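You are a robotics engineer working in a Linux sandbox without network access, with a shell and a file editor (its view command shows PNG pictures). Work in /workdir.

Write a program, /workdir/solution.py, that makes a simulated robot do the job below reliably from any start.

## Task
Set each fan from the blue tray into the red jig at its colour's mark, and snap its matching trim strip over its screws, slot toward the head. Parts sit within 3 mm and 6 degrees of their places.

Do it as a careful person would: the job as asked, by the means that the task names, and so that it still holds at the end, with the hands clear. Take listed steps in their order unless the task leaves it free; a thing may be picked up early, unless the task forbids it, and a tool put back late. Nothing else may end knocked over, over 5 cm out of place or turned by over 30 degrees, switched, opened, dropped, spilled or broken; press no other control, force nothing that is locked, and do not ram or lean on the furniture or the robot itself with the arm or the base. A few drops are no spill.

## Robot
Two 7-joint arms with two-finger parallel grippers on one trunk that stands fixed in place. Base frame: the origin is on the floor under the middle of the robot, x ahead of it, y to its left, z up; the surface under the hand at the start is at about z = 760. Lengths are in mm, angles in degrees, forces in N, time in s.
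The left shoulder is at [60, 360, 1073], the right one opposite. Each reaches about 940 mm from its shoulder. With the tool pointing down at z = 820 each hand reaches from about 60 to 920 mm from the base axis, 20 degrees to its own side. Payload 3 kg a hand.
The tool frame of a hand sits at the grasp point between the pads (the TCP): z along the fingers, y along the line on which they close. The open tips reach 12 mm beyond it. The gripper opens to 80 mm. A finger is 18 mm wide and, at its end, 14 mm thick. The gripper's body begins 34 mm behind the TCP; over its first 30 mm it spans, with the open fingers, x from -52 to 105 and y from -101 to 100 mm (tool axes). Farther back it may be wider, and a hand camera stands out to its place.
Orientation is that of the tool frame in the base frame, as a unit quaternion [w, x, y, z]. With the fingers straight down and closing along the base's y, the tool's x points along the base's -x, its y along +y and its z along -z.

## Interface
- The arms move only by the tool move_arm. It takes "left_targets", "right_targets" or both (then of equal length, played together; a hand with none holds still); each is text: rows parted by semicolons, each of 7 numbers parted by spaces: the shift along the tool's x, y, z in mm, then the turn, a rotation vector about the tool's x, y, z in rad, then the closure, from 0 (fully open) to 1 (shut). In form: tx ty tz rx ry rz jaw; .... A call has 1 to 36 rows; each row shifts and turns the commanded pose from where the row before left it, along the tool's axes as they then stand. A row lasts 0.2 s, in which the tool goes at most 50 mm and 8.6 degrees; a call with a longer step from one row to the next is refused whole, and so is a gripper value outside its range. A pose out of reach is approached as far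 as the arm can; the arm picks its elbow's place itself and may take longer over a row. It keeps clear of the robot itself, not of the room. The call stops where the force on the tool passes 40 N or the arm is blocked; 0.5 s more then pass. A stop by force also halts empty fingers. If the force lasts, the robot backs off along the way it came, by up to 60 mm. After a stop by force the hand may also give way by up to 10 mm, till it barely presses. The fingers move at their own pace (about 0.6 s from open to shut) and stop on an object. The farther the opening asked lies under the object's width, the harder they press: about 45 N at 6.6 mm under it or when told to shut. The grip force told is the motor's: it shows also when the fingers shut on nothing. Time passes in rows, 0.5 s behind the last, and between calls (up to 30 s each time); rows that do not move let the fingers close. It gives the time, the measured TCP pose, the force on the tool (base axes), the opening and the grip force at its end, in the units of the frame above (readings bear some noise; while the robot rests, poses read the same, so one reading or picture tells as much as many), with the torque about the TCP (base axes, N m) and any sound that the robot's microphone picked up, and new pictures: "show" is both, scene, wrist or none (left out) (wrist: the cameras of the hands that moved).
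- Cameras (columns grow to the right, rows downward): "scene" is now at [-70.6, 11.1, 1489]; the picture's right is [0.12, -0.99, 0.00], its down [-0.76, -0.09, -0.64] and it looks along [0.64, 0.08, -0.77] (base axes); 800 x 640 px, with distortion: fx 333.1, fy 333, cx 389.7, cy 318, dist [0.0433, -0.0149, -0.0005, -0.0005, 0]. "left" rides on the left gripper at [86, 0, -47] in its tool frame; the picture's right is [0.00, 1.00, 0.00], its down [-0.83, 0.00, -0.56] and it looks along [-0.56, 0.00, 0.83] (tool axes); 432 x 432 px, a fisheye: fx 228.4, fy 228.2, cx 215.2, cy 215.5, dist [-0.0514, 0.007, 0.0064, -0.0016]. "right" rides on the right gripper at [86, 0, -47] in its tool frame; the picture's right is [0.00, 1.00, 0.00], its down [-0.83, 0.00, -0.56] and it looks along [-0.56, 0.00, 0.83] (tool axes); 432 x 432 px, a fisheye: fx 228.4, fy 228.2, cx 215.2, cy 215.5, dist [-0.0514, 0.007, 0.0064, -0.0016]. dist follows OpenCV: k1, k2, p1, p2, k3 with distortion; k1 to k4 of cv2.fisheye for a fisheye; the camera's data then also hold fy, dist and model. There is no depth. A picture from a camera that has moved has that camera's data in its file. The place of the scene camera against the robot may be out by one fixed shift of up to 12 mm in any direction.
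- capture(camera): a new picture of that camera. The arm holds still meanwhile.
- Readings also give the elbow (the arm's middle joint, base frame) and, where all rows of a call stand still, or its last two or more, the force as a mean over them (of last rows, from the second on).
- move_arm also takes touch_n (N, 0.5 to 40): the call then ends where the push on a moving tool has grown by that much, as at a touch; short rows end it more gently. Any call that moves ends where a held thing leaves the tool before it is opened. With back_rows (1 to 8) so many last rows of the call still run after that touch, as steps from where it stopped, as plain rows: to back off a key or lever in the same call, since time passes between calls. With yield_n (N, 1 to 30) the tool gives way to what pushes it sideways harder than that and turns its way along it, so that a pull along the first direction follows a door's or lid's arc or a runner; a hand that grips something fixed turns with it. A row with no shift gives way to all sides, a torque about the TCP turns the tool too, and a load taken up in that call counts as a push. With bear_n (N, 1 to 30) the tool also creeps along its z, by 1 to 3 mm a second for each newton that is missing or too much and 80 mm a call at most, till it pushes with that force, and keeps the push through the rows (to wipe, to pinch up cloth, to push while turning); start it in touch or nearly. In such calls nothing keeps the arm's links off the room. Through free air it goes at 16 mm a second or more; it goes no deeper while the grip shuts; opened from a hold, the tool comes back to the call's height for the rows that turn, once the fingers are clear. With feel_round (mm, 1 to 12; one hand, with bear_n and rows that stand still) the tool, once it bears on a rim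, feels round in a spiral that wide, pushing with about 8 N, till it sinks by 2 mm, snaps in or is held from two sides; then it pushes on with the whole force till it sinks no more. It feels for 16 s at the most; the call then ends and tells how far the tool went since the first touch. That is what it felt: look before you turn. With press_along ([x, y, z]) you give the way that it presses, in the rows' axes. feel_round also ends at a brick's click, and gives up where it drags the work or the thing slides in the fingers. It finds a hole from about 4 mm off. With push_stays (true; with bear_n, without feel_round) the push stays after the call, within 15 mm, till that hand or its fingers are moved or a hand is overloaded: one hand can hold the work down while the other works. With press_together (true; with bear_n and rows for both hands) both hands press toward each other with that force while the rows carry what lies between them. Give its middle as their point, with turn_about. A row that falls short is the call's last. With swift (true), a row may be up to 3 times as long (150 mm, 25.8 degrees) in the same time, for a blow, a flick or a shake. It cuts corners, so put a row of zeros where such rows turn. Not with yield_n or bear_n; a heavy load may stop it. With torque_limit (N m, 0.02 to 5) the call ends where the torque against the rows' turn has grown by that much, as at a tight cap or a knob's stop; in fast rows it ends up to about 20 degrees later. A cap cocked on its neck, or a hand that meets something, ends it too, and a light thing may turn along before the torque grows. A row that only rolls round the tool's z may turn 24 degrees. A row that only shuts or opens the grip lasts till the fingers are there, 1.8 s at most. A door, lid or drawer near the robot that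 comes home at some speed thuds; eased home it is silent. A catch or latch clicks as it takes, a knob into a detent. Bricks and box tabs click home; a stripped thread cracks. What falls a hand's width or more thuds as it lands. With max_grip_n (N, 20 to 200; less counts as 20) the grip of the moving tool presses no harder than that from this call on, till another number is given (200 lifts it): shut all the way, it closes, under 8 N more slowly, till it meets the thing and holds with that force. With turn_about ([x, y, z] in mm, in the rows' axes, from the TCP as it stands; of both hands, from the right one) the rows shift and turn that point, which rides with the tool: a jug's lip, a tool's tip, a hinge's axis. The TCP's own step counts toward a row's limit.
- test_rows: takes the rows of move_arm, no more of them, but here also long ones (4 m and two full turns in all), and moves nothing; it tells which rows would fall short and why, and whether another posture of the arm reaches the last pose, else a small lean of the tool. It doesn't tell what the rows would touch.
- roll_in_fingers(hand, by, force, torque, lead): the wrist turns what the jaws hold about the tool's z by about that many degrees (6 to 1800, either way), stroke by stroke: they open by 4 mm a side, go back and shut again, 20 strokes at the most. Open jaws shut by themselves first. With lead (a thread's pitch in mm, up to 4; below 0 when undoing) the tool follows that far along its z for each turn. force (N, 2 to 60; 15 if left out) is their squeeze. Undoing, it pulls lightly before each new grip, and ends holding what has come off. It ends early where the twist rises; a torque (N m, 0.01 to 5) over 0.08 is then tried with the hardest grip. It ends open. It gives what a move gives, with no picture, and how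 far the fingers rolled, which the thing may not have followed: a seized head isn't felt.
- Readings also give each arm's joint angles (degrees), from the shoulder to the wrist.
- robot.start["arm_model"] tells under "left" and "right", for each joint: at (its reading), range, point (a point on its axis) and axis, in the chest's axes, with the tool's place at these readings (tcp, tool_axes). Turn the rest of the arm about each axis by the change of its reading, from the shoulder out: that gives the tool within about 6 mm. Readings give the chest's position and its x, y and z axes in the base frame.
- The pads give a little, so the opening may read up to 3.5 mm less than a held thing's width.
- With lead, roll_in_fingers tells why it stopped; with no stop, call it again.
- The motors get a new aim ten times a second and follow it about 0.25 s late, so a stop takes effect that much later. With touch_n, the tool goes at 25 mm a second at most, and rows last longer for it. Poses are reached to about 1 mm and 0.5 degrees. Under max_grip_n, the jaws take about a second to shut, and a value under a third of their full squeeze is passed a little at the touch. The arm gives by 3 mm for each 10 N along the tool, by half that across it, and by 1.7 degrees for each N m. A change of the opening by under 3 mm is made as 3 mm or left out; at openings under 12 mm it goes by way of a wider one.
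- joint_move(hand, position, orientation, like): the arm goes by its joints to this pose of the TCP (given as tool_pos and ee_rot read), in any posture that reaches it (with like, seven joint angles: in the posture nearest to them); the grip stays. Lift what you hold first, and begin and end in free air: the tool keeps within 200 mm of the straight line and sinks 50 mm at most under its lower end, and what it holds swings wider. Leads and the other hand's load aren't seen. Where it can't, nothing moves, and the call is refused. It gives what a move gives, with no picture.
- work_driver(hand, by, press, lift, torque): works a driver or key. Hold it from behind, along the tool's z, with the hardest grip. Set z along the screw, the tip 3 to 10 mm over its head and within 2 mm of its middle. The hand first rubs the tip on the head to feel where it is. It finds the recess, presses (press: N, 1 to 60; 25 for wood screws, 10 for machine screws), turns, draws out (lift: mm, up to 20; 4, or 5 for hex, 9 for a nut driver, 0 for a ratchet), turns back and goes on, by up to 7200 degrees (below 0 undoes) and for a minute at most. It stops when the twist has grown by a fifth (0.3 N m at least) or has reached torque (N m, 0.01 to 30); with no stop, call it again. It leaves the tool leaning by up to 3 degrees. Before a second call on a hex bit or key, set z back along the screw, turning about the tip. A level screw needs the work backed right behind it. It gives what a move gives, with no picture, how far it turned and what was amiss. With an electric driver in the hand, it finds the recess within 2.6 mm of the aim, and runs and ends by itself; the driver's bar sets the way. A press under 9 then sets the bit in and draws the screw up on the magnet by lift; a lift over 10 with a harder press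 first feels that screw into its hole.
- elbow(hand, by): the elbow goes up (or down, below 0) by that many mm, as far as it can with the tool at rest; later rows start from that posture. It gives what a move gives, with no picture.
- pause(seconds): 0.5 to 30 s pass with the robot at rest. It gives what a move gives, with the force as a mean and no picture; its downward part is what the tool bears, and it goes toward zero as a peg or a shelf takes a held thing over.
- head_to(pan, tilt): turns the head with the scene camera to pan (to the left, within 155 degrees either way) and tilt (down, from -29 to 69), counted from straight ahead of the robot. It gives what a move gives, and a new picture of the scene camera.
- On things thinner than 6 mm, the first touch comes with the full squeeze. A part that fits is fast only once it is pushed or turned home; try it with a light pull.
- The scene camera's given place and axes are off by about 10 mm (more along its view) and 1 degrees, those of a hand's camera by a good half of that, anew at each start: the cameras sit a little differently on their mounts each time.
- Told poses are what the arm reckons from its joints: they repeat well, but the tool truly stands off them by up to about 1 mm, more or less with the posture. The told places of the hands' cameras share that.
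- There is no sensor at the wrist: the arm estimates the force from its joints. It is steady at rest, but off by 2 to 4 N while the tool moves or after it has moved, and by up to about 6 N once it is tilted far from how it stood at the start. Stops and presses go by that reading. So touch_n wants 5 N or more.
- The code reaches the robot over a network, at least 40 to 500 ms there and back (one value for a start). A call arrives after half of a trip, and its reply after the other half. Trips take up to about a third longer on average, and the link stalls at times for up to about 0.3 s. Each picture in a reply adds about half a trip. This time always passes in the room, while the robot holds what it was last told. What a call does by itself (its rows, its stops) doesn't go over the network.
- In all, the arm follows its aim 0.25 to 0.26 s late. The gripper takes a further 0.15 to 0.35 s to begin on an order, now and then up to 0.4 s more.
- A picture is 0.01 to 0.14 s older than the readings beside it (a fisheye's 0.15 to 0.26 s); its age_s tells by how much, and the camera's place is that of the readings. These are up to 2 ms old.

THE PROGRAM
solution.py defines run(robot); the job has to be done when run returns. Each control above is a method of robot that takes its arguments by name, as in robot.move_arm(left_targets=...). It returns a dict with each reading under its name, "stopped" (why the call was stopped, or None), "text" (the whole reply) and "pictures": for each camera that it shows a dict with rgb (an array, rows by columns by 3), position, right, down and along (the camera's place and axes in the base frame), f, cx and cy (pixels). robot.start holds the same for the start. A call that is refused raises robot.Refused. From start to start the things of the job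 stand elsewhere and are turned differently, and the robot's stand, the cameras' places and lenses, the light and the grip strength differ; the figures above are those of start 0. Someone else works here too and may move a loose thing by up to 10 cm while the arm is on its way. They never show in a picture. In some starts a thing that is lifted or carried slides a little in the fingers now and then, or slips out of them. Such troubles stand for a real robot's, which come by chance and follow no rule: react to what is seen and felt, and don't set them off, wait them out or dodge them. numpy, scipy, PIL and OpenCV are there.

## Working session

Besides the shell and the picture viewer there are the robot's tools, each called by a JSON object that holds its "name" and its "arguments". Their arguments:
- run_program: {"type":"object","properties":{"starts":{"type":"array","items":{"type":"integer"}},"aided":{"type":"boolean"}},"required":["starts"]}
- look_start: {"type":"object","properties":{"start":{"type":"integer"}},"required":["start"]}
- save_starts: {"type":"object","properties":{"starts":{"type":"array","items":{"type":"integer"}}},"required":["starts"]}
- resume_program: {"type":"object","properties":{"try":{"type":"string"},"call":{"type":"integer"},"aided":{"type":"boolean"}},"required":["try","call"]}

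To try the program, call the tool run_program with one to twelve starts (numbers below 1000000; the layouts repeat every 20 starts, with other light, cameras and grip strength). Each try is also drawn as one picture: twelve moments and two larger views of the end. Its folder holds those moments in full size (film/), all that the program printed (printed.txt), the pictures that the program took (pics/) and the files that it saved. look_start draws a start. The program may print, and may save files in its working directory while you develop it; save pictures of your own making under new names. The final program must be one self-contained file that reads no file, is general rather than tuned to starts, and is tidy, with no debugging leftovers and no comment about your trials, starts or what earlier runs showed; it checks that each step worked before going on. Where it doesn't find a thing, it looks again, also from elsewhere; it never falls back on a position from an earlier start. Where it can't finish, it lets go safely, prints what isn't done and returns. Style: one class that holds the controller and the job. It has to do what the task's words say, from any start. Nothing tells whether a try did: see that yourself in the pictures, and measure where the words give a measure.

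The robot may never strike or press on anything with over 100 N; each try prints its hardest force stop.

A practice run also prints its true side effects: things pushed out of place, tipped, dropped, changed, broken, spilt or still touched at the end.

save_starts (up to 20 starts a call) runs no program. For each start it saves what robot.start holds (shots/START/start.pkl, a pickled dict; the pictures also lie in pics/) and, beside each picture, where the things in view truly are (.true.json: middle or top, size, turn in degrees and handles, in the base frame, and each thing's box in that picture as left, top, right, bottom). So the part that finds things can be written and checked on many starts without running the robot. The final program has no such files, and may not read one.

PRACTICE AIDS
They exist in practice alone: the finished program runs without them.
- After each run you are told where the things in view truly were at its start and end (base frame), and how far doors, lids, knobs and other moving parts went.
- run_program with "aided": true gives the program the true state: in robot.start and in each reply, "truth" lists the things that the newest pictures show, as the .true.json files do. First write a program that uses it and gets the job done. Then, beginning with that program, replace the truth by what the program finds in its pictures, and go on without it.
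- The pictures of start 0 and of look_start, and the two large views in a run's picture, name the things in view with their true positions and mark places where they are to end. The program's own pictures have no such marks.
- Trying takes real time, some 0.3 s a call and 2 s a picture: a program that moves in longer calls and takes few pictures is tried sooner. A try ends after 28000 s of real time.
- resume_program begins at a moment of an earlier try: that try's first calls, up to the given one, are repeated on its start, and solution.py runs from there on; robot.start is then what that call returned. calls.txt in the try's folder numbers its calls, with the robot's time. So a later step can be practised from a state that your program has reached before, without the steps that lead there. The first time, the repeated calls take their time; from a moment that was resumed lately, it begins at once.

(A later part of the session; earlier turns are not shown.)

{"name": "run_program", "arguments": {"starts": [2,9,13,17,6,11], "aided": true}}

```text
start 2: the program ran to its end; ended at 62 s after 45 calls; force stops 0; side effects: none; picture: runs/006_start2/film.png
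truly, at the start (base frame, mm): pink tray fan middle [649.0, 214.0, 789.0], turned -9.0 degrees; blue tray fan middle [672.0, 360.0, 789.0], turned -9.0 degrees; yellow tray fan middle [637.0, 141.0, 789.0], turned -9.0 degrees; purple tray fan middle [660.0, 287.0, 789.0], turned -9.0 degrees; pink trim strip middle [645.0, -353.0, 777.0], turned 0.0 degrees; blue trim strip middle [645.0, -441.0, 777.0], turned 0.0 degrees; yellow trim strip middle [645.0, -309.0, 777.0], turned 0.0 degrees; purple trim strip middle [645.0, -397.0, 777.0], turned 0.0 degrees; fan tray middle [656.0, 251.0, 767.0], turned -99.0 degrees; trim strip middle [865.0, 215.0, 801.0], turned 0.0 degrees; trim strip middle [865.0, 40.0, 801.0], turned 0.0 degrees; finished hand fan middle [876.0, 215.0, 783.0], turned 0.0 degrees; finished hand fan middle [876.0, 40.0, 783.0], turned 0.0 degrees; carton flap middle [927.0, -210.0, 950.0], turned to -0.0 degrees (shut 0.0, open 150.0)
truly, at the end (base frame, mm): pink tray fan middle [649.0, 214.0, 789.0], turned -9.0 degrees; blue tray fan middle [672.0, 360.0, 789.0], turned -9.0 degrees; yellow tray fan middle [637.0, 141.0, 789.0], turned -9.0 degrees; purple tray fan middle [660.0, 287.0, 789.0], turned -9.0 degrees; pink trim strip middle [645.0, -353.0, 777.0], turned 0.0 degrees; blue trim strip middle [645.0, -441.0, 777.0], turned 0.0 degrees; yellow trim strip middle [645.0, -309.0, 777.0], turned 0.0 degrees; purple trim strip middle [645.0, -397.0, 777.0], turned 0.0 degrees; batch card middle [870.0, -370.0, 760.0], turned -90.0 degrees; fan carton middle [930.0, -210.0, 855.0], turned -90.0 degrees; carton flap middle [927.0, -210.0, 950.0], turned to -0.0 degrees (shut 0.0, open 150.0); fan carton middle [930.0, -100.0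, 855.0], turned -90.0 degrees; top pedestal drawer middle [763.0, -200.0, 503.0], slid to 0.0 (shut 0.0, open 455.0); fan tray middle [656.0, 251.0, 767.0], turned -99.0 degrees; carton flap middle [982.0, -100.0, 979.0], turned to 125.0 degrees (shut 0.0, open 150.0); trim strip middle [865.0, 40.0, 801.0], turned 0.0 degrees
truly, parts that move: carton flap turns from 0 (shut) to 150 (open) degrees: -0 at the start, -0 to 125 on the way, -0 at the end; carton flap turns from 0 (shut) to 150 (open) degrees: -0 at the start, -0 to -0 on the way, -0 at the end; carton flap turns from 0 (shut) to 150 (open) degrees: 125 at the start, 125 to 125 on the way, 125 at the end; fan head turns from 0 (shut) to 80 (open) degrees: 0 at the start, 0 to 0 on the way, 0 at the end; fan button slides from 0 (shut) to 1 (open) mm: -0 at the start, -0 to -0 on the way, -0 at the end; fan head turns from 0 (shut) to 80 (open) degrees: 0 at the start, 0 to 0 on the way, 0 at the end; fan head turns from 0 (shut) to 80 (open) degrees: 0 at the start, 0 to 0 on the way, 0 at the end; top pedestal drawer slides from 0 (shut) to 455 (open) mm: 0 at the start, 0 to 0 on the way, 0 at the end
the last pose from here; it does with the tool turned by [-30.0, 0.0, 0.0] degrees about the base axes)', 'left hand would fall short': 'row 1 (row 1: the arm is stretched; short by 10.0 mm and 0.0 degrees; no clear posture reaches the last pose from here; it does with the tool turned by [-30.0, 0.0, 0.0] degrees about the base axes)', 'pictures': {}}
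{'stopped': None, 'text': 'left hand would fall short: row 1 (row 1: the arm is stretched; short by 61.0 mm and 0.0 degrees; no clear posture reaches the last pose from here)', 'left hand would fall short': 'row 1 (row 1: the arm is stretched; short by 61.0 mm and 0.0 degrees; no clear posture reaches the last pose from here)', 'pictures': {}}
t=35.2 l [430.9, 380.5, 1019.4] F=[1.0, -1.9, 2.4] T=[0.21, 0.02, -0.32] w=43.8 g=0.0 err [ 0.9  0.5 -0.6] [0.   0.   0.11] 
t=37.7 r [653.1, -128.6, 1025.6] F=[-0.2, 1.3, 0.2] T=[-0.12, -0.12, -0.1] w=80.0 g=0.0 err [ 0.1  1.4 -0.4] [-0.11  0.23  0.  ] 
t=39.2 r [663.5, -99.7, 935.8] F=[-0.3, 0.5, -1.0] T=[-0.12, -0.1, -0.04] w=0.0 g=22.3 err [ 0.5  0.3 -0.2] [-0.23  0.11 -0.11] 
snap 10 cal
t=42.3 r [652.9, -99.3, 885.9] F=[-0.3, 0.5, -0.6] T=[-0.15, -0.04, 0.0] w=0.0 g=22.5 err [-0.1  0.7 -0.1] [ 0.16  0.03 -0.05] 
snap 11 cal
t=45.3 r [663.1, -209.5, 895.9] F=[0.0, 0.8, 0.4] T=[-0.18, 0.01, -0.05] w=0.0 g=23.1 err [ 0.1  0.5 -0.1] [ 0.11 -0.23  0.  ] 
snap 12 cal
t=48.4 r [653.1, -99.3, 885.5] F=[0.2, 1.0, -0.4] T=[-0.18, -0.08, -0.01] w=0.0 g=22.0 err [ 0.1  0.7 -0.5] [0.25 0.04 0.21] 
snap 13 cal
t=51.4 r [725.2, -175.7, 814.8] F=[0.9, 1.6, 0.3] T=[-0.19, 0.15, -0.04] w=0.0 g=22.4 err [ 0.2  0.3 -1.2] [-0.11  0.11  0.  ] 
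snap 14 cal
t=52.8 r [725.1, -175.3, 785.6] F=[0.2, 0.4, -1.7] T=[-0.03, 0.06, -0.03] w=0.0 g=22.3 err [ 0.1  0.7 -0.4] [-0.11  0.11  0.11] 
t=55.4 r [724.8, -175.2, 779.1] F=[-0.9, 2.6, -1.0] T=[-0.3, -0.12, -0.05] w=0.0 g=22.4 err [-0.2  0.8  8.1] [-0.11  0.11  0.11] stopped in row 9 (right hand): the force on the tool changed by as much as was asked; the commanded pose now lies on the row's line, as far along as the tool got
snap 15 touch
t=57.0 r [724.7, -175.8, 899.0] F=[-0.3, 1.3, -1.7] T=[-0.11, -0.05, 0.06] w=0.0 g=22.6 err [-0.3  0.2 -0.1] [-0.11  0.    0.11] 
t=59.1 r [653.4, -375.1, 936.4] F=[-0.1, 2.1, -0.4] T=[-0.26, 0.1, -0.05] w=26.0 g=0.1 err [ 0.4 -0.1  0.4] [0.   0.   0.11] 
snap 16 holder
t=61.1 r [683.3, -308.2, 836.4] F=[-0.2, 1.5, 0.2] T=[-0.18, -0.02, -0.05] w=26.0 g=0.1 err [0.3 0.8 0.4] [-0.11  0.11  0.11] 
snap 17 strip

start 9: the program ran to its end; ended at 60 s after 45 calls; force stops 0; side effects: none; picture: runs/006_start9/film.png
truly, at the start (base frame, mm): pink tray fan middle [615.0, 424.0, 789.0], turned 1.0 degrees; blue tray fan middle [612.0, 572.0, 789.0], turned 1.0 degrees; yellow tray fan middle [617.0, 350.0, 789.0], turned 1.0 degrees; purple tray fan middle [614.0, 498.0, 789.0], turned 1.0 degrees; pink trim strip middle [595.0, -153.0, 777.0], turned 0.0 degrees; blue trim strip middle [595.0, -241.0, 777.0], turned 0.0 degrees; yellow trim strip middle [595.0, -109.0, 777.0], turned 0.0 degrees; purple trim strip middle [595.0, -197.0, 777.0], turned 0.0 degrees; carton flap middle [877.0, -10.0, 950.0], turned to -0.0 degrees (shut 0.0, open 150.0); batch card middle [820.0, -170.0, 760.0], turned -90.0 degrees; fan tray middle [615.0, 461.0, 767.0], turned -89.0 degrees; fan carton middle [880.0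, -10.0, 855.0], turned -90.0 degrees; fan carton middle [880.0, 100.0, 855.0], turned -90.0 degrees; carton flap middle [932.0, 100.0, 979.0], turned to 125.0 degrees (shut 0.0, open 150.0); trim strip middle [815.0, 415.0, 801.0], turned 0.0 degrees; finished hand fan middle [826.0, 415.0, 783.0], turned 0.0 degrees
truly, at the end (base frame, mm): pink tray fan middle [615.0, 424.0, 789.0], turned 1.0 degrees; blue tray fan middle [612.0, 572.0, 789.0], turned 1.0 degrees; yellow tray fan middle [617.0, 350.0, 789.0], turned 1.0 degrees; purple tray fan middle [614.0, 498.0, 789.0], turned 1.0 degrees; pink trim strip middle [595.0, -153.0, 777.0], turned 0.0 degrees; blue trim strip middle [595.0, -241.0, 777.0], turned 0.0 degrees; yellow trim strip middle [595.0, -109.0, 777.0], turned 0.0 degrees; purple trim strip middle [595.0, -197.0, 777.0], turned 0.0 degrees; batch card middle [820.0, -170.0, 760.0], turned -90.0 degrees; fan carton middle [880.0, -10.0, 855.0], turned -90.0 degrees; carton flap middle [877.0, -10.0, 950.0], turned to -0.0 degrees (shut 0.0, open 150.0); fan carton middle [880.0, 100.0, 855.0], turned -90.0 degrees; fan tray middle [615.0, 461.0, 767.0], turned -89.0 degrees; top pedestal drawer middle [713.0, 0.0, 503.0], slid to 0.0 (shut 0.0, open 455.0); carton flap middle [932.0, 100.0, 979.0], turned to 125.0 degrees (shut 0.0, open 150.0); trim strip middle [815.0, 240.0, 801.0], turned 0.0 degrees
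truly, parts that move: carton flap turns from 0 (shut) to 150 (open) degrees: -0 at the start, -0 to -0 on the way, -0 at the end; carton flap turns from 0 (shut) to 150 (open) degrees: 125 at the start, 125 to 125 on the way, 125 at the end; fan head turns from 0 (shut) to 80 (open) degrees: 0 at the start, 0 to 0 on the way, 0 at the end; carton flap turns from 0 (shut) to 150 (open) degrees: 125 at the start, -0 to 125 on the way, -0 at the end; fan impeller turns from 0 (shut) to 360 (open) degrees: 0 at the start, 0 to 0 on the way, 0 at the end; fan button slides from 0 (shut) to 1 (open) mm: -0 at the start, -0 to -0 on the way, -0 at the end; top pedestal drawer slides from 0 (shut) to 455 (open) mm: 0 at the start, 0 to 0 on the way, 0 at the end
[-1.4, -1.0, 1.3] T=[0.09, -0.28, 0.07] w=43.6 g=0.0 err [-0.3  0.1 -0.1] [ 0.11 -0.11 -0.23] 
snap 7 tray
t=27.6 l [621.2, 572.5, 858.9] F=[-2.1, 0.4, 1.5] T=[0.01, -0.32, -0.01] w=43.6 g=0.0 err [-0.8  0.5 -0.1] [ 0.23  0.   -0.23] 
snap 8 fan blue
t=29.6 l [624.9, 423.6, 859.2] F=[-2.1, -0.3, 2.1] T=[-0.17, -0.22, 0.02] w=43.6 g=0.0 err [-0.1 -0.4  0.2] [ 0.11 -0.11  0.  ] 
snap 9 fan pink
t=31.3 l [624.3, 424.0, 958.5] F=[-0.9, -1.1, 1.2] T=[0.08, -0.22, -0.09] w=43.6 g=0.0 err [-0.7  0.  -0.5] [ 0.11 -0.11  0.  ] 
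{'stopped': None, 'text': 'every row is in reach', 'every row is in reach': '', 'pictures': {}}
{'stopped': None, 'text': 'every row is in reach', 'every row is in reach': '', 'pictures': {}}
t=33.5 l [429.9, 379.6, 1019.7] F=[-1.1, -0.8, -0.3] T=[-0.01, -0.16, -0.14] w=43.6 g=0.0 err [-0.1 -0.4 -0.3] [ 0.11 -0.23 -0.11] 
t=36.8 r [602.9, 70.2, 1026.0] F=[0.5, 0.4, 0.9] T=[-0.18, -0.14, 0.07] w=80.0 g=0.1 err [-0.1  0.2  0. ] [-0.23  0.23 -0.11] 
t=38.3 r [612.7, 100.2, 935.9] F=[1.5, 0.8, 0.3] T=[-0.13, 0.06, 0.06] w=0.0 g=30.4 err [-0.3  0.2 -0.1] [-0.23  0.34 -0.11] 
snap 10 cal
t=41.3 r [602.6, 99.9, 886.1] F=[1.3, 0.3, -0.6] T=[-0.08, 0.11, 0.11] w=0.0 g=29.7 err [-0.4 -0.1  0.1] [ 0.2   0.28 -0.21] 
snap 11 cal
t=44.2 r [613.3, -10.2, 895.3] F=[1.7, 1.8, 1.3] T=[-0.18, 0.18, 0.08] w=0.0 g=30.6 err [ 0.3 -0.2 -0.7] [ 0.23  0.   -0.11] 
snap 12 cal
t=47.2 r [603.2, 100.2, 885.2] F=[0.0, 1.3, 0.3] T=[-0.22, -0.07, 0.12] w=0.0 g=30.2 err [ 0.2  0.2 -0.8] [-0.16  0.03 -0.04] 
snap 13 cal
t=50.1 r [674.6, 24.1, 814.6] F=[2.9, 2.9, 0.1] T=[-0.36, 0.17, 0.06] w=0.0 g=30.0 err [-0.4  0.1 -1.4] [ 0.23  0.23 -0.34] 
snap 14 cal
t=51.4 r [674.4, 24.2, 785.4] F=[0.9, 0.8, -0.5] T=[-0.07, 0.03, 0.24] w=0.0 g=29.6 err [-0.6  0.2 -0.6] [ 0.23  0.11 -0.23] 
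t=54.3 r [674.6, 23.9, 778.9] F=[1.5, 0.6, -0.9] T=[-0.07, 0.09, 0.25] w=0.0 g=29.8 err [-0.4 -0.1  7.9] [ 0.23  0.11 -0.23] stopped in row 11 (right hand): the force on the tool changed by as much as was asked; the commanded pose now lies on the row's line, as far along as the tool got
snap 15 touch
t=56.0 r [675.0, 24.0, 899.4] F=[1.4, 1.3, -0.5] T=[-0.16, -0.05, 0.03] w=0.0 g=29.6 err [0.  0.  0.5] [ 0.23  0.11 -0.23] 
t=58.0 r [602.7, -175.5, 935.8] F=[2.2, 1.2, 0.3] T=[-0.21, 0.1, 0.05] w=26.0 g=0.1 err [-0.3 -0.5 -0.2] [ 0.34  0.11 -0.34] 
snap 16 holder
t=60.0 r [632.8, -109.4, 835.7] F=[1.5, 0.6, 0.1] T=[-0.15, 0.17, 0.11] w=26.0 g=0.1 err [-0.2 -0.4 -0.3] [ 0.23  0.23 -0.23] 
snap 17 strip

start 13: the program ran to its end; ended at 59 s after 45 calls; force stops 0; side effects: none; picture: runs/006_start13/film.png
truly, at the start (base frame, mm): pink tray fan middle [449.0, 246.0, 789.0], turned -6.0 degrees; blue tray fan middle [465.0, 394.0, 789.0], turned -6.0 degrees; yellow tray fan middle [441.0, 173.0, 789.0], turned -6.0 degrees; purple tray fan middle [457.0, 320.0, 789.0], turned -6.0 degrees; pink trim strip middle [445.0, -303.0, 777.0], turned 0.0 degrees; blue trim strip middle [445.0, -391.0, 777.0], turned 0.0 degrees; yellow trim strip middle [445.0, -259.0, 777.0], turned 0.0 degrees; purple trim strip middle [445.0, -347.0, 777.0], turned 0.0 degrees; carton flap middle [727.0, -160.0, 950.0], turned to -0.0 degrees (shut 0.0, open 150.0); trim strip middle [665.0, 90.0, 801.0], turned 0.0 degrees; finished hand fan middle [676.0, 90.0, 783.0], turned 0.0 degrees; trim strip middle [665.0, 265.0, 801.0], turned 0.0 degrees; fan carton middle [730.0, -160.0, 855.0], turned -90.0 degrees; fan tray middle [454.0, 283.0, 767.0],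 turned -96.0 degrees; carton flap middle [782.0, -50.0, 979.0], turned to 125.0 degrees (shut 0.0, open 150.0); finished hand fan middle [676.0, 265.0, 783.0], turned 0.0 degrees
truly, at the end (base frame, mm): pink tray fan middle [449.0, 246.0, 789.0], turned -6.0 degrees; blue tray fan middle [465.0, 394.0, 789.0], turned -6.0 degrees; yellow tray fan middle [441.0, 173.0, 789.0], turned -6.0 degrees; purple tray fan middle [457.0, 320.0, 789.0], turned -6.0 degrees; pink trim strip middle [445.0, -303.0, 777.0], turned 0.0 degrees; blue trim strip middle [445.0, -391.0, 777.0], turned 0.0 degrees; yellow trim strip middle [445.0, -259.0, 777.0], turned 0.0 degrees; purple trim strip middle [445.0, -347.0, 777.0], turned 0.0 degrees; batch card middle [670.0, -320.0, 760.0], turned -90.0 degrees; fan carton middle [730.0, -160.0, 855.0], turned -90.0 degrees; fan tray middle [454.0, 283.0, 767.0], turned -96.0 degrees; carton flap middle [727.0, -160.0, 950.0], turned to -0.0 degrees (shut 0.0, open 150.0); fan carton middle [730.0, -50.0, 855.0], turned -90.0 degrees; trim strip middle [665.0, 265.0, 801.0], turned 0.0 degrees; top pedestal drawer middle [563.0, -150.0, 503.0], slid to 0.0 (shut 0.0, open 455.0); finished hand fan middle [676.0, 265.0, 783.0], turned 0.0 degrees
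truly, parts that move: carton flap turns from 0 (shut) to 150 (open) degrees: -0 at the start, -0 to -0 on the way, -0 at the end; carton flap turns from 0 (shut) to 150 (open) degrees: 125 at the start, 125 to 125 on the way, 125 at the end; carton flap turns from 0 (shut) to 150 (open) degrees: 125 at the start, -0 to 125 on the way, -0 at the end; fan head turns from 0 (shut) to 80 (open) degrees: 0 at the start, 0 to 0 on the way, 0 at the end; fan impeller turns from 0 (shut) to 360 (open) degrees: 0 at the start, 0 to 0 on the way, 0 at the end; fan button slides from 0 (shut) to 1 (open) mm: -0 at the start, -0 to -0 on the way, -0 at the end; fan head turns from 0 (shut) to 80 (open) degrees: 0 at the start, 0 to 0 on the way, 0 at the end; fan head turns from 0 (shut) to 80 (open) degrees: 0 at the start, 0 to 0 on the way, 0 at the end
83.2, 987.4] F=[-1.2, -1.5, 0.6] T=[0.14, -0.21, 0.01] w=43.8 g=0.1 err [-1.   0.2  0.4] [0. 0. 0.] 
snap 7 tray
t=26.9 l [474.7, 394.6, 859.2] F=[-0.8, -0.2, 0.4] T=[0.01, -0.1, 0.01] w=43.8 g=0.0 err [-0.3  0.6  0.2] [0.11 0.11 0.  ] 
snap 8 fan blue
t=29.0 l [458.6, 245.9, 859.6] F=[-0.1, -0.5, -0.1] T=[0.05, -0.08, -0.15] w=43.8 g=0.1 err [-0.4 -0.1  0.6] [0.11 0.11 0.  ] 
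snap 9 fan pink
t=30.6 l [458.9, 246.4, 958.8] F=[0.0, -0.3, -0.2] T=[-0.08, 0.0, -0.02] w=43.8 g=0.0 err [-0.1  0.4 -0.2] [0.11 0.   0.  ] 
{'stopped': None, 'text': 'every row is in reach', 'every row is in reach': '', 'pictures': {}}
{'stopped': None, 'text': 'every row is in reach', 'every row is in reach': '', 'pictures': {}}
t=32.5 l [430.1, 379.6, 1019.9] F=[-1.0, -0.6, -0.6] T=[0.01, -0.18, 0.05] w=43.8 g=0.1 err [ 0.1 -0.4 -0.1] [-0.11  0.   -0.11] 
t=34.9 r [453.4, -79.3, 1026.9] F=[0.3, -1.7, -0.3] T=[-0.01, -0.09, 0.05] w=80.0 g=0.2 err [0.4 0.7 0.9] [-0.23  0.11 -0.11] 
t=36.4 r [462.7, -49.1, 936.4] F=[1.2, -1.2, -0.3] T=[-0.11, -0.02, -0.08] w=0.0 g=24.8 err [-0.3  0.9  0.4] [-0.11  0.23  0.  ] 
snap 10 cal
t=39.4 r [452.6, -50.1, 886.2] F=[0.9, -1.3, 1.3] T=[0.07, 0.06, 0.05] w=0.0 g=24.6 err [-0.4 -0.1  0.2] [-0.19  0.13 -0.21] 
snap 11 cal
t=42.4 r [462.8, -160.0, 896.3] F=[-0.9, -1.2, 0.8] T=[0.03, 0.08, -0.02] w=0.0 g=24.4 err [-0.2  0.   0.3] [-0.11  0.11  0.11] 
snap 12 cal
t=45.5 r [453.4, -49.5, 886.3] F=[-1.2, -1.3, -0.5] T=[-0.03, -0.22, -0.01] w=0.0 g=25.0 err [0.4 0.5 0.3] [-0.07  0.09  0.05] 
snap 13 cal
t=48.5 r [525.3, -125.6, 816.1] F=[-0.7, -1.0, 1.6] T=[-0.13, -0.01, 0.0] w=0.0 g=24.6 err [0.3 0.4 0.1] [0.11 0.   0.  ] 
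snap 14 cal
t=49.7 r [525.4, -125.3, 786.4] F=[0.7, -0.5, 1.2] T=[-0.19, 0.0, 0.11] w=0.0 g=25.3 err [0.4 0.7 0.4] [0.11 0.   0.  ] 
t=52.5 r [525.1, -125.6, 779.1] F=[0.6, -0.6, 0.9] T=[-0.04, 0.11, 0.27] w=0.0 g=24.9 err [0.1 0.4 8.1] [0.11 0.   0.  ] stopped in row 10 (right hand): the force on the tool changed by as much as was asked; the commanded pose now lies on the row's line, as far along as the tool got
snap 15 touch
t=54.1 r [524.4, -125.6, 899.3] F=[-0.5, -0.8, -0.7] T=[-0.05, 0.08, -0.03] w=0.0 g=25.3 err [-0.6  0.4  0.2] [ 0.11 -0.11  0.  ] 
t=56.2 r [452.6, -324.8, 936.7] F=[-0.7, -0.2, 0.5] T=[0.05, 0.11, -0.07] w=26.0 g=0.2 err [-0.4  0.2  0.7] [ 0.11 -0.11  0.  ] 
snap 16 holder
t=58.3 r [482.9, -258.7, 836.4] F=[0.0, -1.9, 0.1] T=[-0.05, -0.06, 0.09] w=26.0 g=0.0 err [-0.1  0.3  0.4] [0.11 0.   0.  ] 
snap 17 strip

start 17: the program ran to its end; ended at 55 s after 45 calls; force stops 0; side effects: none; picture: runs/006_start17/film.png
truly, at the start (base frame, mm): pink tray fan middle [592.0, 400.0, 789.0], turned -3.0 degrees; blue tray fan middle [599.0, 548.0, 789.0], turned -3.0 degrees; yellow tray fan middle [589.0, 326.0, 789.0], turned -3.0 degrees; purple tray fan middle [596.0, 474.0, 789.0], turned -3.0 degrees; pink trim strip middle [595.0, -153.0, 777.0], turned 0.0 degrees; blue trim strip middle [595.0, -241.0, 777.0], turned 0.0 degrees; yellow trim strip middle [595.0, -109.0, 777.0], turned 0.0 degrees; purple trim strip middle [595.0, -197.0, 777.0], turned 0.0 degrees; fan tray middle [595.0, 437.0, 767.0], turned -93.0 degrees; trim strip middle [815.0, 240.0, 801.0], turned 0.0 degrees; trim strip middle [815.0, 415.0, 801.0], turned 0.0 degrees; finished hand fan middle [826.0, 240.0, 783.0], turned 0.0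 degrees; finished hand fan middle [826.0, 415.0, 783.0], turned 0.0 degrees; carton flap middle [877.0, -10.0, 950.0], turned to -0.0 degrees (shut 0.0, open 150.0); fan carton middle [880.0, 100.0, 855.0], turned -90.0 degrees; batch card middle [820.0, -170.0, 760.0], turned -90.0 degrees
truly, at the end (base frame, mm): pink tray fan middle [592.0, 400.0, 789.0], turned -3.0 degrees; blue tray fan middle [599.0, 548.0, 789.0], turned -3.0 degrees; yellow tray fan middle [589.0, 326.0, 789.0], turned -3.0 degrees; purple tray fan middle [596.0, 474.0, 789.0], turned -3.0 degrees; pink trim strip middle [595.0, -153.0, 777.0], turned 0.0 degrees; blue trim strip middle [595.0, -241.0, 777.0], turned 0.0 degrees; yellow trim strip middle [595.0, -109.0, 777.0], turned 0.0 degrees; purple trim strip middle [595.0, -197.0, 777.0], turned 0.0 degrees; batch card middle [820.0, -170.0, 760.0], turned -90.0 degrees; fan carton middle [880.0, -10.0, 855.0], turned -90.0 degrees; carton flap middle [877.0, -10.0, 950.0], turned to -0.0 degrees (shut 0.0, open 150.0); fan tray middle [595.0, 437.0, 767.0], turned -93.0 degrees; fan carton middle [880.0, 100.0, 855.0], turned -90.0 degrees; top pedestal drawer middle [713.0, 0.0, 503.0], slid to 0.0 (shut 0.0, open 455.0); carton flap middle [932.0, 100.0, 979.0], turned to 125.0 degrees (shut 0.0, open 150.0); trim strip middle [815.0, 240.0, 801.0], turned 0.0 degrees
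truly, parts that move: carton flap turns from 0 (shut) to 150 (open) degrees: -0 at the start, -0 to 125 on the way, -0 at the end; fan head turns from 0 (shut) to 80 (open) degrees: 0 at the start, 0 to 0 on the way, 0 at the end; carton flap turns from 0 (shut) to 150 (open) degrees: -0 at the start, -0 to -0 on the way, -0 at the end; carton flap turns from 0 (shut) to 150 (open) degrees: 125 at the start, 125 to 125 on the way, 125 at the end; fan button slides from 0 (shut) to 1 (open) mm: -0 at the start, -0 to -0 on the way, -0 at the end; fan head turns from 0 (shut) to 80 (open) degrees: 0 at the start, 0 to 0 on the way, 0 at the end; fan head turns from 0 (shut) to 80 (open) degrees: 0 at the start, 0 to 0 on the way, 0 at the end; top pedestal drawer slides from 0 (shut) to 455 (open) mm: 0 at the start, 0 to 0 on the way, 0 at the end
7.1, 987.1] F=[0.4, -1.4, -0.8] T=[0.13, -0.02, -0.04] w=44.4 g=0.0 err [0.  0.1 0.1] [ 0.   -0.23  0.  ] 
snap 7 tray
t=25.4 l [608.3, 548.4, 858.6] F=[2.1, -0.1, -0.1] T=[0.15, 0.2, 0.03] w=44.4 g=0.2 err [-0.7  0.4 -0.4] [ 0.   -0.11  0.  ] 
snap 8 fan blue
t=27.2 l [601.6, 399.8, 859.2] F=[0.7, -0.3, 0.0] T=[0.08, 0.08, -0.01] w=44.4 g=0.2 err [-0.4 -0.2  0.2] [ 0.11 -0.23 -0.11] 
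snap 9 fan pink
t=28.5 l [601.0, 400.4, 958.7] F=[0.9, 0.1, -0.8] T=[0.08, 0.12, -0.16] w=44.4 g=0.1 err [-1.   0.4 -0.3] [ 0.11 -0.23 -0.11] 
{'stopped': None, 'text': 'every row is in reach', 'every row is in reach': '', 'pictures': {}}
{'stopped': None, 'text': 'every row is in reach', 'every row is in reach': '', 'pictures': {}}
t=30.4 l [430.2, 380.1, 1018.9] F=[1.8, 0.0, -1.4] T=[0.06, 0.3, -0.11] w=44.4 g=0.0 err [ 0.2  0.1 -1.1] [ 0.11 -0.34 -0.11] 
t=33.6 r [602.9, 70.5, 1026.2] F=[2.7, 0.5, 1.3] T=[0.03, 0.23, -0.1] w=80.0 g=0.1 err [-0.1  0.5  0.2] [-0.23  0.11  0.  ] 
t=35.0 r [612.3, 100.3, 937.0] F=[1.6, -1.3, -0.8] T=[0.32, 0.17, 0.02] w=0.0 g=26.5 err [-0.7  0.3  1. ] [-0.11 -0.23 -0.11] 
snap 10 cal
t=38.0 r [602.2, 100.3, 886.4] F=[-0.5, -0.1, 0.8] T=[0.11, -0.05, -0.05] w=0.0 g=25.7 err [-0.8  0.3  0.4] [0.07 0.09 0.11] 
snap 11 cal
t=40.7 r [612.4, -10.0, 895.7] F=[0.3, -0.9, 0.5] T=[0.29, 0.09, 0.07] w=0.0 g=25.9 err [-0.6  0.  -0.3] [ 0.    0.23 -0.11] 
snap 12 cal
t=43.6 r [602.1, 100.1, 885.8] F=[1.6, 1.2, 1.3] T=[-0.1, 0.17, -0.09] w=0.0 g=26.3 err [-0.9  0.1 -0.2] [-0.09 -0.07 -0.2 ] 
snap 13 cal
t=46.4 r [674.7, 24.7, 815.5] F=[1.8, -0.2, 1.1] T=[0.15, 0.2, 0.01] w=0.0 g=26.3 err [-0.3  0.7 -0.5] [ 0.23  0.11 -0.23] 
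snap 14 cal
t=47.5 r [674.5, 24.1, 786.3] F=[1.4, -0.4, 1.7] T=[0.13, 0.1, -0.03] w=0.0 g=26.0 err [-0.5  0.1  0.3] [ 0.23  0.11 -0.11] 
t=50.2 r [674.1, 24.0, 779.6] F=[0.7, 0.8, 2.0] T=[-0.02, 0.05, 0.01] w=0.0 g=25.4 err [-0.9  0.   8.6] [ 0.23  0.11 -0.11] stopped in row 10 (right hand): the force on the tool changed by as much as was asked; the commanded pose now lies on the row's line, as far along as the tool got
snap 15 touch
t=51.5 r [674.2, 24.6, 899.3] F=[1.3, -0.2, -0.7] T=[0.15, 0.19, -0.03] w=0.0 g=25.4 err [-0.8  0.6 -0.3] [ 0.23  0.11 -0.11] 
t=53.5 r [602.9, -174.9, 936.2] F=[1.8, 0.0, 2.1] T=[0.04, 0.14, -0.06] w=26.1 g=0.0 err [-0.1  0.1  0.2] [-0.23 -0.11 -0.11] 
snap 16 holder
t=55.3 r [632.7, -108.4, 835.9] F=[1.9, 0.4, 1.9] T=[0.06, 0.24, -0.06] w=26.1 g=0.0 err [-0.3  0.6 -0.1] [-0.23  0.   -0.11] 
snap 17 strip

start 6: the program ran to its end; ended at 59 s after 45 calls; force stops 0; side effects: none; picture: runs/006_start6/film.png
truly, at the start (base frame, mm): pink tray fan middle [667.0, 345.0, 789.0], turned 4.0 degrees; blue tray fan middle [657.0, 493.0, 789.0], turned 4.0 degrees; yellow tray fan middle [671.0, 271.0, 789.0], turned 4.0 degrees; purple tray fan middle [662.0, 419.0, 789.0], turned 4.0 degrees; pink trim strip middle [645.0, -203.0, 777.0], turned 0.0 degrees; blue trim strip middle [645.0, -291.0, 777.0], turned 0.0 degrees; yellow trim strip middle [645.0, -159.0, 777.0], turned 0.0 degrees; purple trim strip middle [645.0, -247.0, 777.0], turned 0.0 degrees; batch card middle [870.0, -220.0, 760.0], turned -90.0 degrees; carton flap middle [927.0, -60.0, 950.0], turned to -0.0 degrees (shut 0.0, open 150.0); fan tray middle [665.0, 383.0, 767.0], turned -86.0 degrees; fan carton middle [930.0, -60.0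, 855.0], turned -90.0 degrees; trim strip middle [865.0, 190.0, 801.0], turned 0.0 degrees; fan carton middle [930.0, 50.0, 855.0], turned -90.0 degrees
truly, at the end (base frame, mm): pink tray fan middle [667.0, 345.0, 789.0], turned 4.0 degrees; blue tray fan middle [657.0, 493.0, 789.0], turned 4.0 degrees; yellow tray fan middle [671.0, 271.0, 789.0], turned 4.0 degrees; purple tray fan middle [662.0, 419.0, 789.0], turned 4.0 degrees; pink trim strip middle [645.0, -203.0, 777.0], turned 0.0 degrees; blue trim strip middle [645.0, -291.0, 777.0], turned 0.0 degrees; yellow trim strip middle [645.0, -159.0, 777.0], turned 0.0 degrees; purple trim strip middle [645.0, -247.0, 777.0], turned 0.0 degrees; batch card middle [870.0, -220.0, 760.0], turned -90.0 degrees; fan carton middle [930.0, -60.0, 855.0], turned -90.0 degrees; carton flap middle [927.0, -60.0, 950.0], turned to -0.0 degrees (shut 0.0, open 150.0); fan carton middle [930.0, 50.0, 855.0], turned -90.0 degrees; fan tray middle [665.0, 383.0, 767.0], turned -86.0 degrees; top pedestal drawer middle [763.0, -50.0, 503.0], slid to 0.0 (shut 0.0, open 455.0); carton flap middle [982.0, 50.0, 979.0], turned to 125.0 degrees (shut 0.0, open 150.0); trim strip middle [865.0, 190.0, 801.0], turned 0.0 degrees
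truly, parts that move: carton flap turns from 0 (shut) to 150 (open) degrees: -0 at the start, -0 to -0 on the way, -0 at the end; carton flap turns from 0 (shut) to 150 (open) degrees: -0 at the start, -0 to -0 on the way, -0 at the end; carton flap turns from 0 (shut) to 150 (open) degrees: 125 at the start, 125 to 125 on the way, 125 at the end; fan impeller turns from 0 (shut) to 360 (open) degrees: 0 at the start, 0 to 0 on the way, 0 at the end; fan head turns from 0 (shut) to 80 (open) degrees: 0 at the start, 0 to 0 on the way, 0 at the end; fan button slides from 0 (shut) to 1 (open) mm: -0 at the start, -0 to -0 on the way, -0 at the end; fan head turns from 0 (shut) to 80 (open) degrees: 0 at the start, 0 to 0 on the way, 0 at the end; fan head turns from 0 (shut) to 80 (open) degrees: 0 at the start, 0 to 0 on the way, 0 at the end
[664.2, 383.4, 986.7] F=[1.0, -1.1, 2.3] T=[0.27, 0.19, -0.06] w=44.0 g=0.0 err [-0.8  0.4 -0.3] [-0.11  0.   -0.23] 
snap 7 tray
t=26.9 l [666.4, 493.4, 859.3] F=[0.6, -0.4, 1.3] T=[0.16, 0.06, 0.01] w=44.0 g=0.0 err [-0.6  0.4  0.3] [-0.11  0.   -0.11] 
snap 8 fan blue
t=28.9 l [676.5, 345.0, 859.4] F=[0.1, -0.2, 0.9] T=[0.0, -0.02, -0.03] w=44.0 g=0.1 err [-0.5  0.   0.4] [0. 0. 0.] 
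snap 9 fan pink
t=30.3 l [676.2, 345.3, 958.8] F=[0.5, 0.0, 0.4] T=[-0.01, 0.0, 0.02] w=44.0 g=0.1 err [-0.8  0.3 -0.2] [0. 0. 0.] 
{'stopped': None, 'text': 'every row is in reach', 'every row is in reach': '', 'pictures': {}}
{'stopped': None, 'text': 'every row is in reach', 'every row is in reach': '', 'pictures': {}}
t=32.6 l [429.2, 379.9, 1018.5] F=[1.9, -0.2, 0.3] T=[0.13, 0.14, -0.14] w=44.0 g=0.0 err [-0.8 -0.1 -1.5] [ 0.   -0.23  0.  ] 
t=36.4 r [653.6, 18.9, 1026.8] F=[-0.2, 0.9, -0.3] T=[-0.14, -0.14, 0.15] w=80.0 g=0.1 err [ 0.6 -1.1  0.8] [0. 0. 0.] 
t=37.9 r [663.3, 48.8, 936.9] F=[0.6, 0.1, 1.4] T=[-0.11, 0.09, 0.09] w=0.0 g=28.9 err [ 0.3 -1.2  0.9] [-0.11  0.11 -0.11] 
snap 10 cal
t=41.4 r [653.2, 49.2, 886.1] F=[0.3, -0.4, 0.7] T=[0.02, -0.08, 0.12] w=0.0 g=28.7 err [ 0.2 -0.8  0.1] [-0.25  0.04 -0.21] 
snap 11 cal
t=44.3 r [663.3, -60.4, 895.8] F=[-0.4, 0.7, -0.4] T=[-0.23, -0.11, 0.0] w=0.0 g=28.6 err [ 0.3 -0.4 -0.2] [0.   0.23 0.11] 
snap 12 cal
t=47.1 r [653.1, 48.9, 885.7] F=[0.3, -0.9, -0.4] T=[-0.12, 0.0, 0.16] w=0.0 g=28.5 err [ 0.1 -1.1 -0.3] [-0.16  0.03 -0.2 ] 
snap 13 cal
t=49.9 r [725.2, -27.0, 815.8] F=[-0.4, -1.5, -0.5] T=[0.13, -0.08, 0.13] w=0.0 g=29.2 err [ 0.2 -1.  -0.2] [-0.11  0.   -0.23] 
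snap 14 cal
t=51.0 r [725.6, -26.5, 786.2] F=[-0.8, -0.4, 0.2] T=[-0.05, -0.19, 0.09] w=0.0 g=28.4 err [ 0.6 -0.5  0.2] [-0.11  0.   -0.11] 
t=53.5 r [725.5, -26.8, 779.4] F=[-0.1, -0.9, 1.1] T=[0.03, -0.1, 0.09] w=0.0 g=29.2 err [ 0.5 -0.8  8.4] [-0.11  0.   -0.11] stopped in row 10 (right hand): the force on the tool changed by as much as was asked; the commanded pose now lies on the row's line, as far along as the tool got
snap 15 touch
t=55.0 r [725.1, -26.8, 898.4] F=[0.6, -0.3, -0.8] T=[-0.01, -0.01, 0.19] w=0.0 g=28.3 err [ 0.1 -0.8 -1. ] [-0.11  0.   -0.11] 
t=57.0 r [652.7, -225.7, 935.8] F=[-0.1, 1.0, -1.0] T=[-0.14, 0.07, -0.07] w=26.0 g=0.0 err [-0.3 -0.7 -0.2] [ 0.    0.   -0.11] 
snap 16 holder
t=58.9 r [683.1, -159.3, 835.9] F=[1.3, -0.9, 2.5] T=[0.05, 0.09, 0.03] w=26.0 g=0.0 err [ 0.1 -0.3 -0.1] [-0.11  0.   -0.11] 
snap 17 strip

start 11: the program ran to its end; ended at 76 s after 45 calls; force stops 0; side effects: none; picture: runs/006_start11/film.png
truly, at the start (base frame, mm): pink tray fan middle [564.0, 267.0, 789.0], turned 0.0 degrees; blue tray fan middle [563.0, 415.0, 789.0], turned 0.0 degrees; yellow tray fan middle [565.0, 193.0, 789.0], turned 0.0 degrees; purple tray fan middle [564.0, 341.0, 789.0], turned 0.0 degrees; pink trim strip middle [545.0, -303.0, 777.0], turned 0.0 degrees; blue trim strip middle [545.0, -391.0, 777.0], turned 0.0 degrees; yellow trim strip middle [545.0, -259.0, 777.0], turned 0.0 degrees; purple trim strip middle [545.0, -347.0, 777.0], turned 0.0 degrees; carton flap middle [827.0, -160.0, 950.0], turned to -0.0 degrees (shut 0.0, open 150.0); fan tray middle [565.0, 304.0, 767.0], turned -90.0 degrees; trim strip middle [765.0, 90.0, 801.0], turned 0.0 degrees; fan carton middle [830.0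, -160.0, 855.0], turned -90.0 degrees; trim strip middle [765.0, 265.0, 801.0], turned 0.0 degrees; batch card middle [770.0, -320.0, 760.0], turned -90.0 degrees; finished hand fan middle [776.0, 90.0, 783.0], turned 0.0 degrees; finished hand fan middle [776.0, 265.0, 783.0], turned 0.0 degrees
truly, at the end (base frame, mm): pink tray fan middle [564.0, 267.0, 789.0], turned 0.0 degrees; blue tray fan middle [563.0, 415.0, 789.0], turned 0.0 degrees; yellow tray fan middle [565.0, 193.0, 789.0], turned 0.0 degrees; purple tray fan middle [564.0, 341.0, 789.0], turned 0.0 degrees; pink trim strip middle [545.0, -303.0, 777.0], turned 0.0 degrees; blue trim strip middle [545.0, -391.0, 777.0], turned 0.0 degrees; yellow trim strip middle [545.0, -259.0, 777.0], turned 0.0 degrees; purple trim strip middle [545.0, -347.0, 777.0], turned 0.0 degrees; batch card middle [770.0, -320.0, 760.0], turned -90.0 degrees; fan carton middle [830.0, -160.0, 855.0], turned -90.0 degrees; carton flap middle [827.0, -160.0, 950.0], turned to -0.0 degrees (shut 0.0, open 150.0); fan tray middle [565.0, 304.0, 767.0], turned -90.0 degrees; fan carton middle [830.0, -50.0, 855.0], turned -90.0 degrees; top pedestal drawer middle [663.0, -150.0, 503.0], slid to 0.0 (shut 0.0, open 455.0); carton flap middle [882.0, -50.0, 979.0], turned to 125.0 degrees (shut 0.0, open 150.0); trim strip middle [765.0, 90.0, 801.0], turned 0.0 degrees
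truly, parts that move: carton flap turns from 0 (shut) to 150 (open) degrees: -0 at the start, -0 to 125 on the way, -0 at the end; carton flap turns from 0 (shut) to 150 (open) degrees: -0 at the start, -0 to -0 on the way, -0 at the end; carton flap turns from 0 (shut) to 150 (open) degrees: 125 at the start, 125 to 125 on the way, 125 at the end; fan head turns from 0 (shut) to 80 (open) degrees: 0 at the start, 0 to 0 on the way, 0 at the end; fan impeller turns from 0 (shut) to 360 (open) degrees: 0 at the start, 0 to 0 on the way, 0 at the end; fan button slides from 0 (shut) to 1 (open) mm: -0 at the start, -0 to -0 on the way, -0 at the end; top pedestal drawer slides from 0 (shut) to 455 (open) mm: 0 at the start, 0 to 0 on the way, 0 at the end
 304.9, 986.7] F=[1.2, 0.4, 2.7] T=[0.0, 0.21, 0.09] w=44.5 g=0.0 err [ 0.4  0.9 -0.3] [-0.11 -0.11  0.11] 
snap 7 tray
t=34.8 l [573.1, 415.8, 858.7] F=[1.3, 0.9, 2.9] T=[-0.16, 0.19, 0.06] w=44.5 g=0.0 err [ 0.1  0.8 -0.3] [-0.11 -0.11  0.23] 
snap 8 fan blue
t=37.4 l [573.9, 267.6, 858.8] F=[-1.6, 1.3, 3.1] T=[-0.16, -0.04, 0.11] w=44.5 g=0.1 err [-0.1  0.6 -0.2] [ 0.   -0.11  0.11] 
snap 9 fan pink
t=39.6 l [573.9, 268.3, 958.7] F=[1.3, -0.5, 2.2] T=[0.06, 0.26, -0.06] w=44.5 g=0.0 err [-0.1  1.3 -0.3] [ 0.   -0.23  0.11] 
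{'stopped': None, 'text': 'every row is in reach', 'every row is in reach': '', 'pictures': {}}
{'stopped': None, 'text': 'every row is in reach', 'every row is in reach': '', 'pictures': {}}
t=42.4 l [430.3, 380.6, 1018.8] F=[1.2, -3.1, 2.1] T=[0.3, 0.2, 0.03] w=44.5 g=0.0 err [ 0.3  0.6 -1.2] [-0.23 -0.34  0.23] 
t=45.9 r [552.9, -81.3, 1026.1] F=[0.3, -0.1, -0.3] T=[0.08, -0.19, -0.09] w=80.2 g=0.1 err [-0.1 -1.3  0.1] [0. 0. 0.] 
t=47.7 r [562.7, -51.7, 935.9] F=[1.1, -0.8, 1.3] T=[0.07, 0.01, -0.04] w=0.0 g=28.1 err [-0.3 -1.7 -0.1] [-0.11  0.11 -0.11] 
snap 10 cal
t=52.2 r [553.4, -50.2, 885.2] F=[0.6, -0.1, 2.1] T=[0.26, -0.02, 0.07] w=0.0 g=28.0 err [ 0.4 -0.2 -0.8] [0.07 0.09 0.11] 
snap 11 cal
t=55.9 r [563.3, -160.9, 894.9] F=[0.1, 0.3, 0.1] T=[0.14, -0.14, -0.08] w=0.0 g=27.8 err [ 0.3 -0.9 -1.1] [ 0.   -0.11  0.11] 
snap 12 cal
t=59.3 r [552.6, -50.8, 886.1] F=[0.9, -0.8, 0.8] T=[0.12, -0.16, -0.11] w=0.0 g=28.3 err [-0.4 -0.8  0.1] [-0.07  0.09 -0.11] 
snap 13 cal
t=62.9 r [625.2, -126.7, 815.7] F=[0.3, -0.5, -0.4] T=[0.14, -0.11, 0.0] w=0.0 g=27.6 err [ 0.2 -0.7 -0.3] [-0.23  0.11 -0.11] 
snap 14 cal
t=64.8 r [625.5, -125.8, 786.2] F=[-0.4, -0.2, 1.0] T=[0.26, -0.02, -0.07] w=0.0 g=28.0 err [0.5 0.2 0.2] [-0.11  0.11 -0.11] 
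t=67.5 r [624.7, -126.3, 779.5] F=[-0.5, 0.0, 2.2] T=[0.17, -0.19, -0.06] w=0.0 g=28.1 err [-0.3 -0.3  8.5] [-0.23  0.11  0.  ] stopped in row 8 (right hand): the force on the tool changed by as much as was asked; the commanded pose now lies on the row's line, as far along as the tool got
snap 15 touch
t=69.7 r [625.0, -126.2, 899.5] F=[0.5, -0.6, 0.9] T=[0.26, -0.04, -0.05] w=0.0 g=28.2 err [ 0.  -0.2  0. ] [-0.23  0.11  0.  ] 
t=72.3 r [553.0, -325.6, 936.3] F=[1.8, -0.1, 0.7] T=[0.05, 0.08, -0.11] w=25.8 g=0.0 err [ 0.  -0.6  0.3] [0. 0. 0.] 
snap 16 holder
t=74.8 r [583.0, -259.3, 835.9] F=[1.3, -1.2, 1.5] T=[0.14, 0.02, 0.0] w=25.8 g=0.0 err [ 0.  -0.3 -0.1] [-0.11  0.    0.  ] 
snap 17 strip
```

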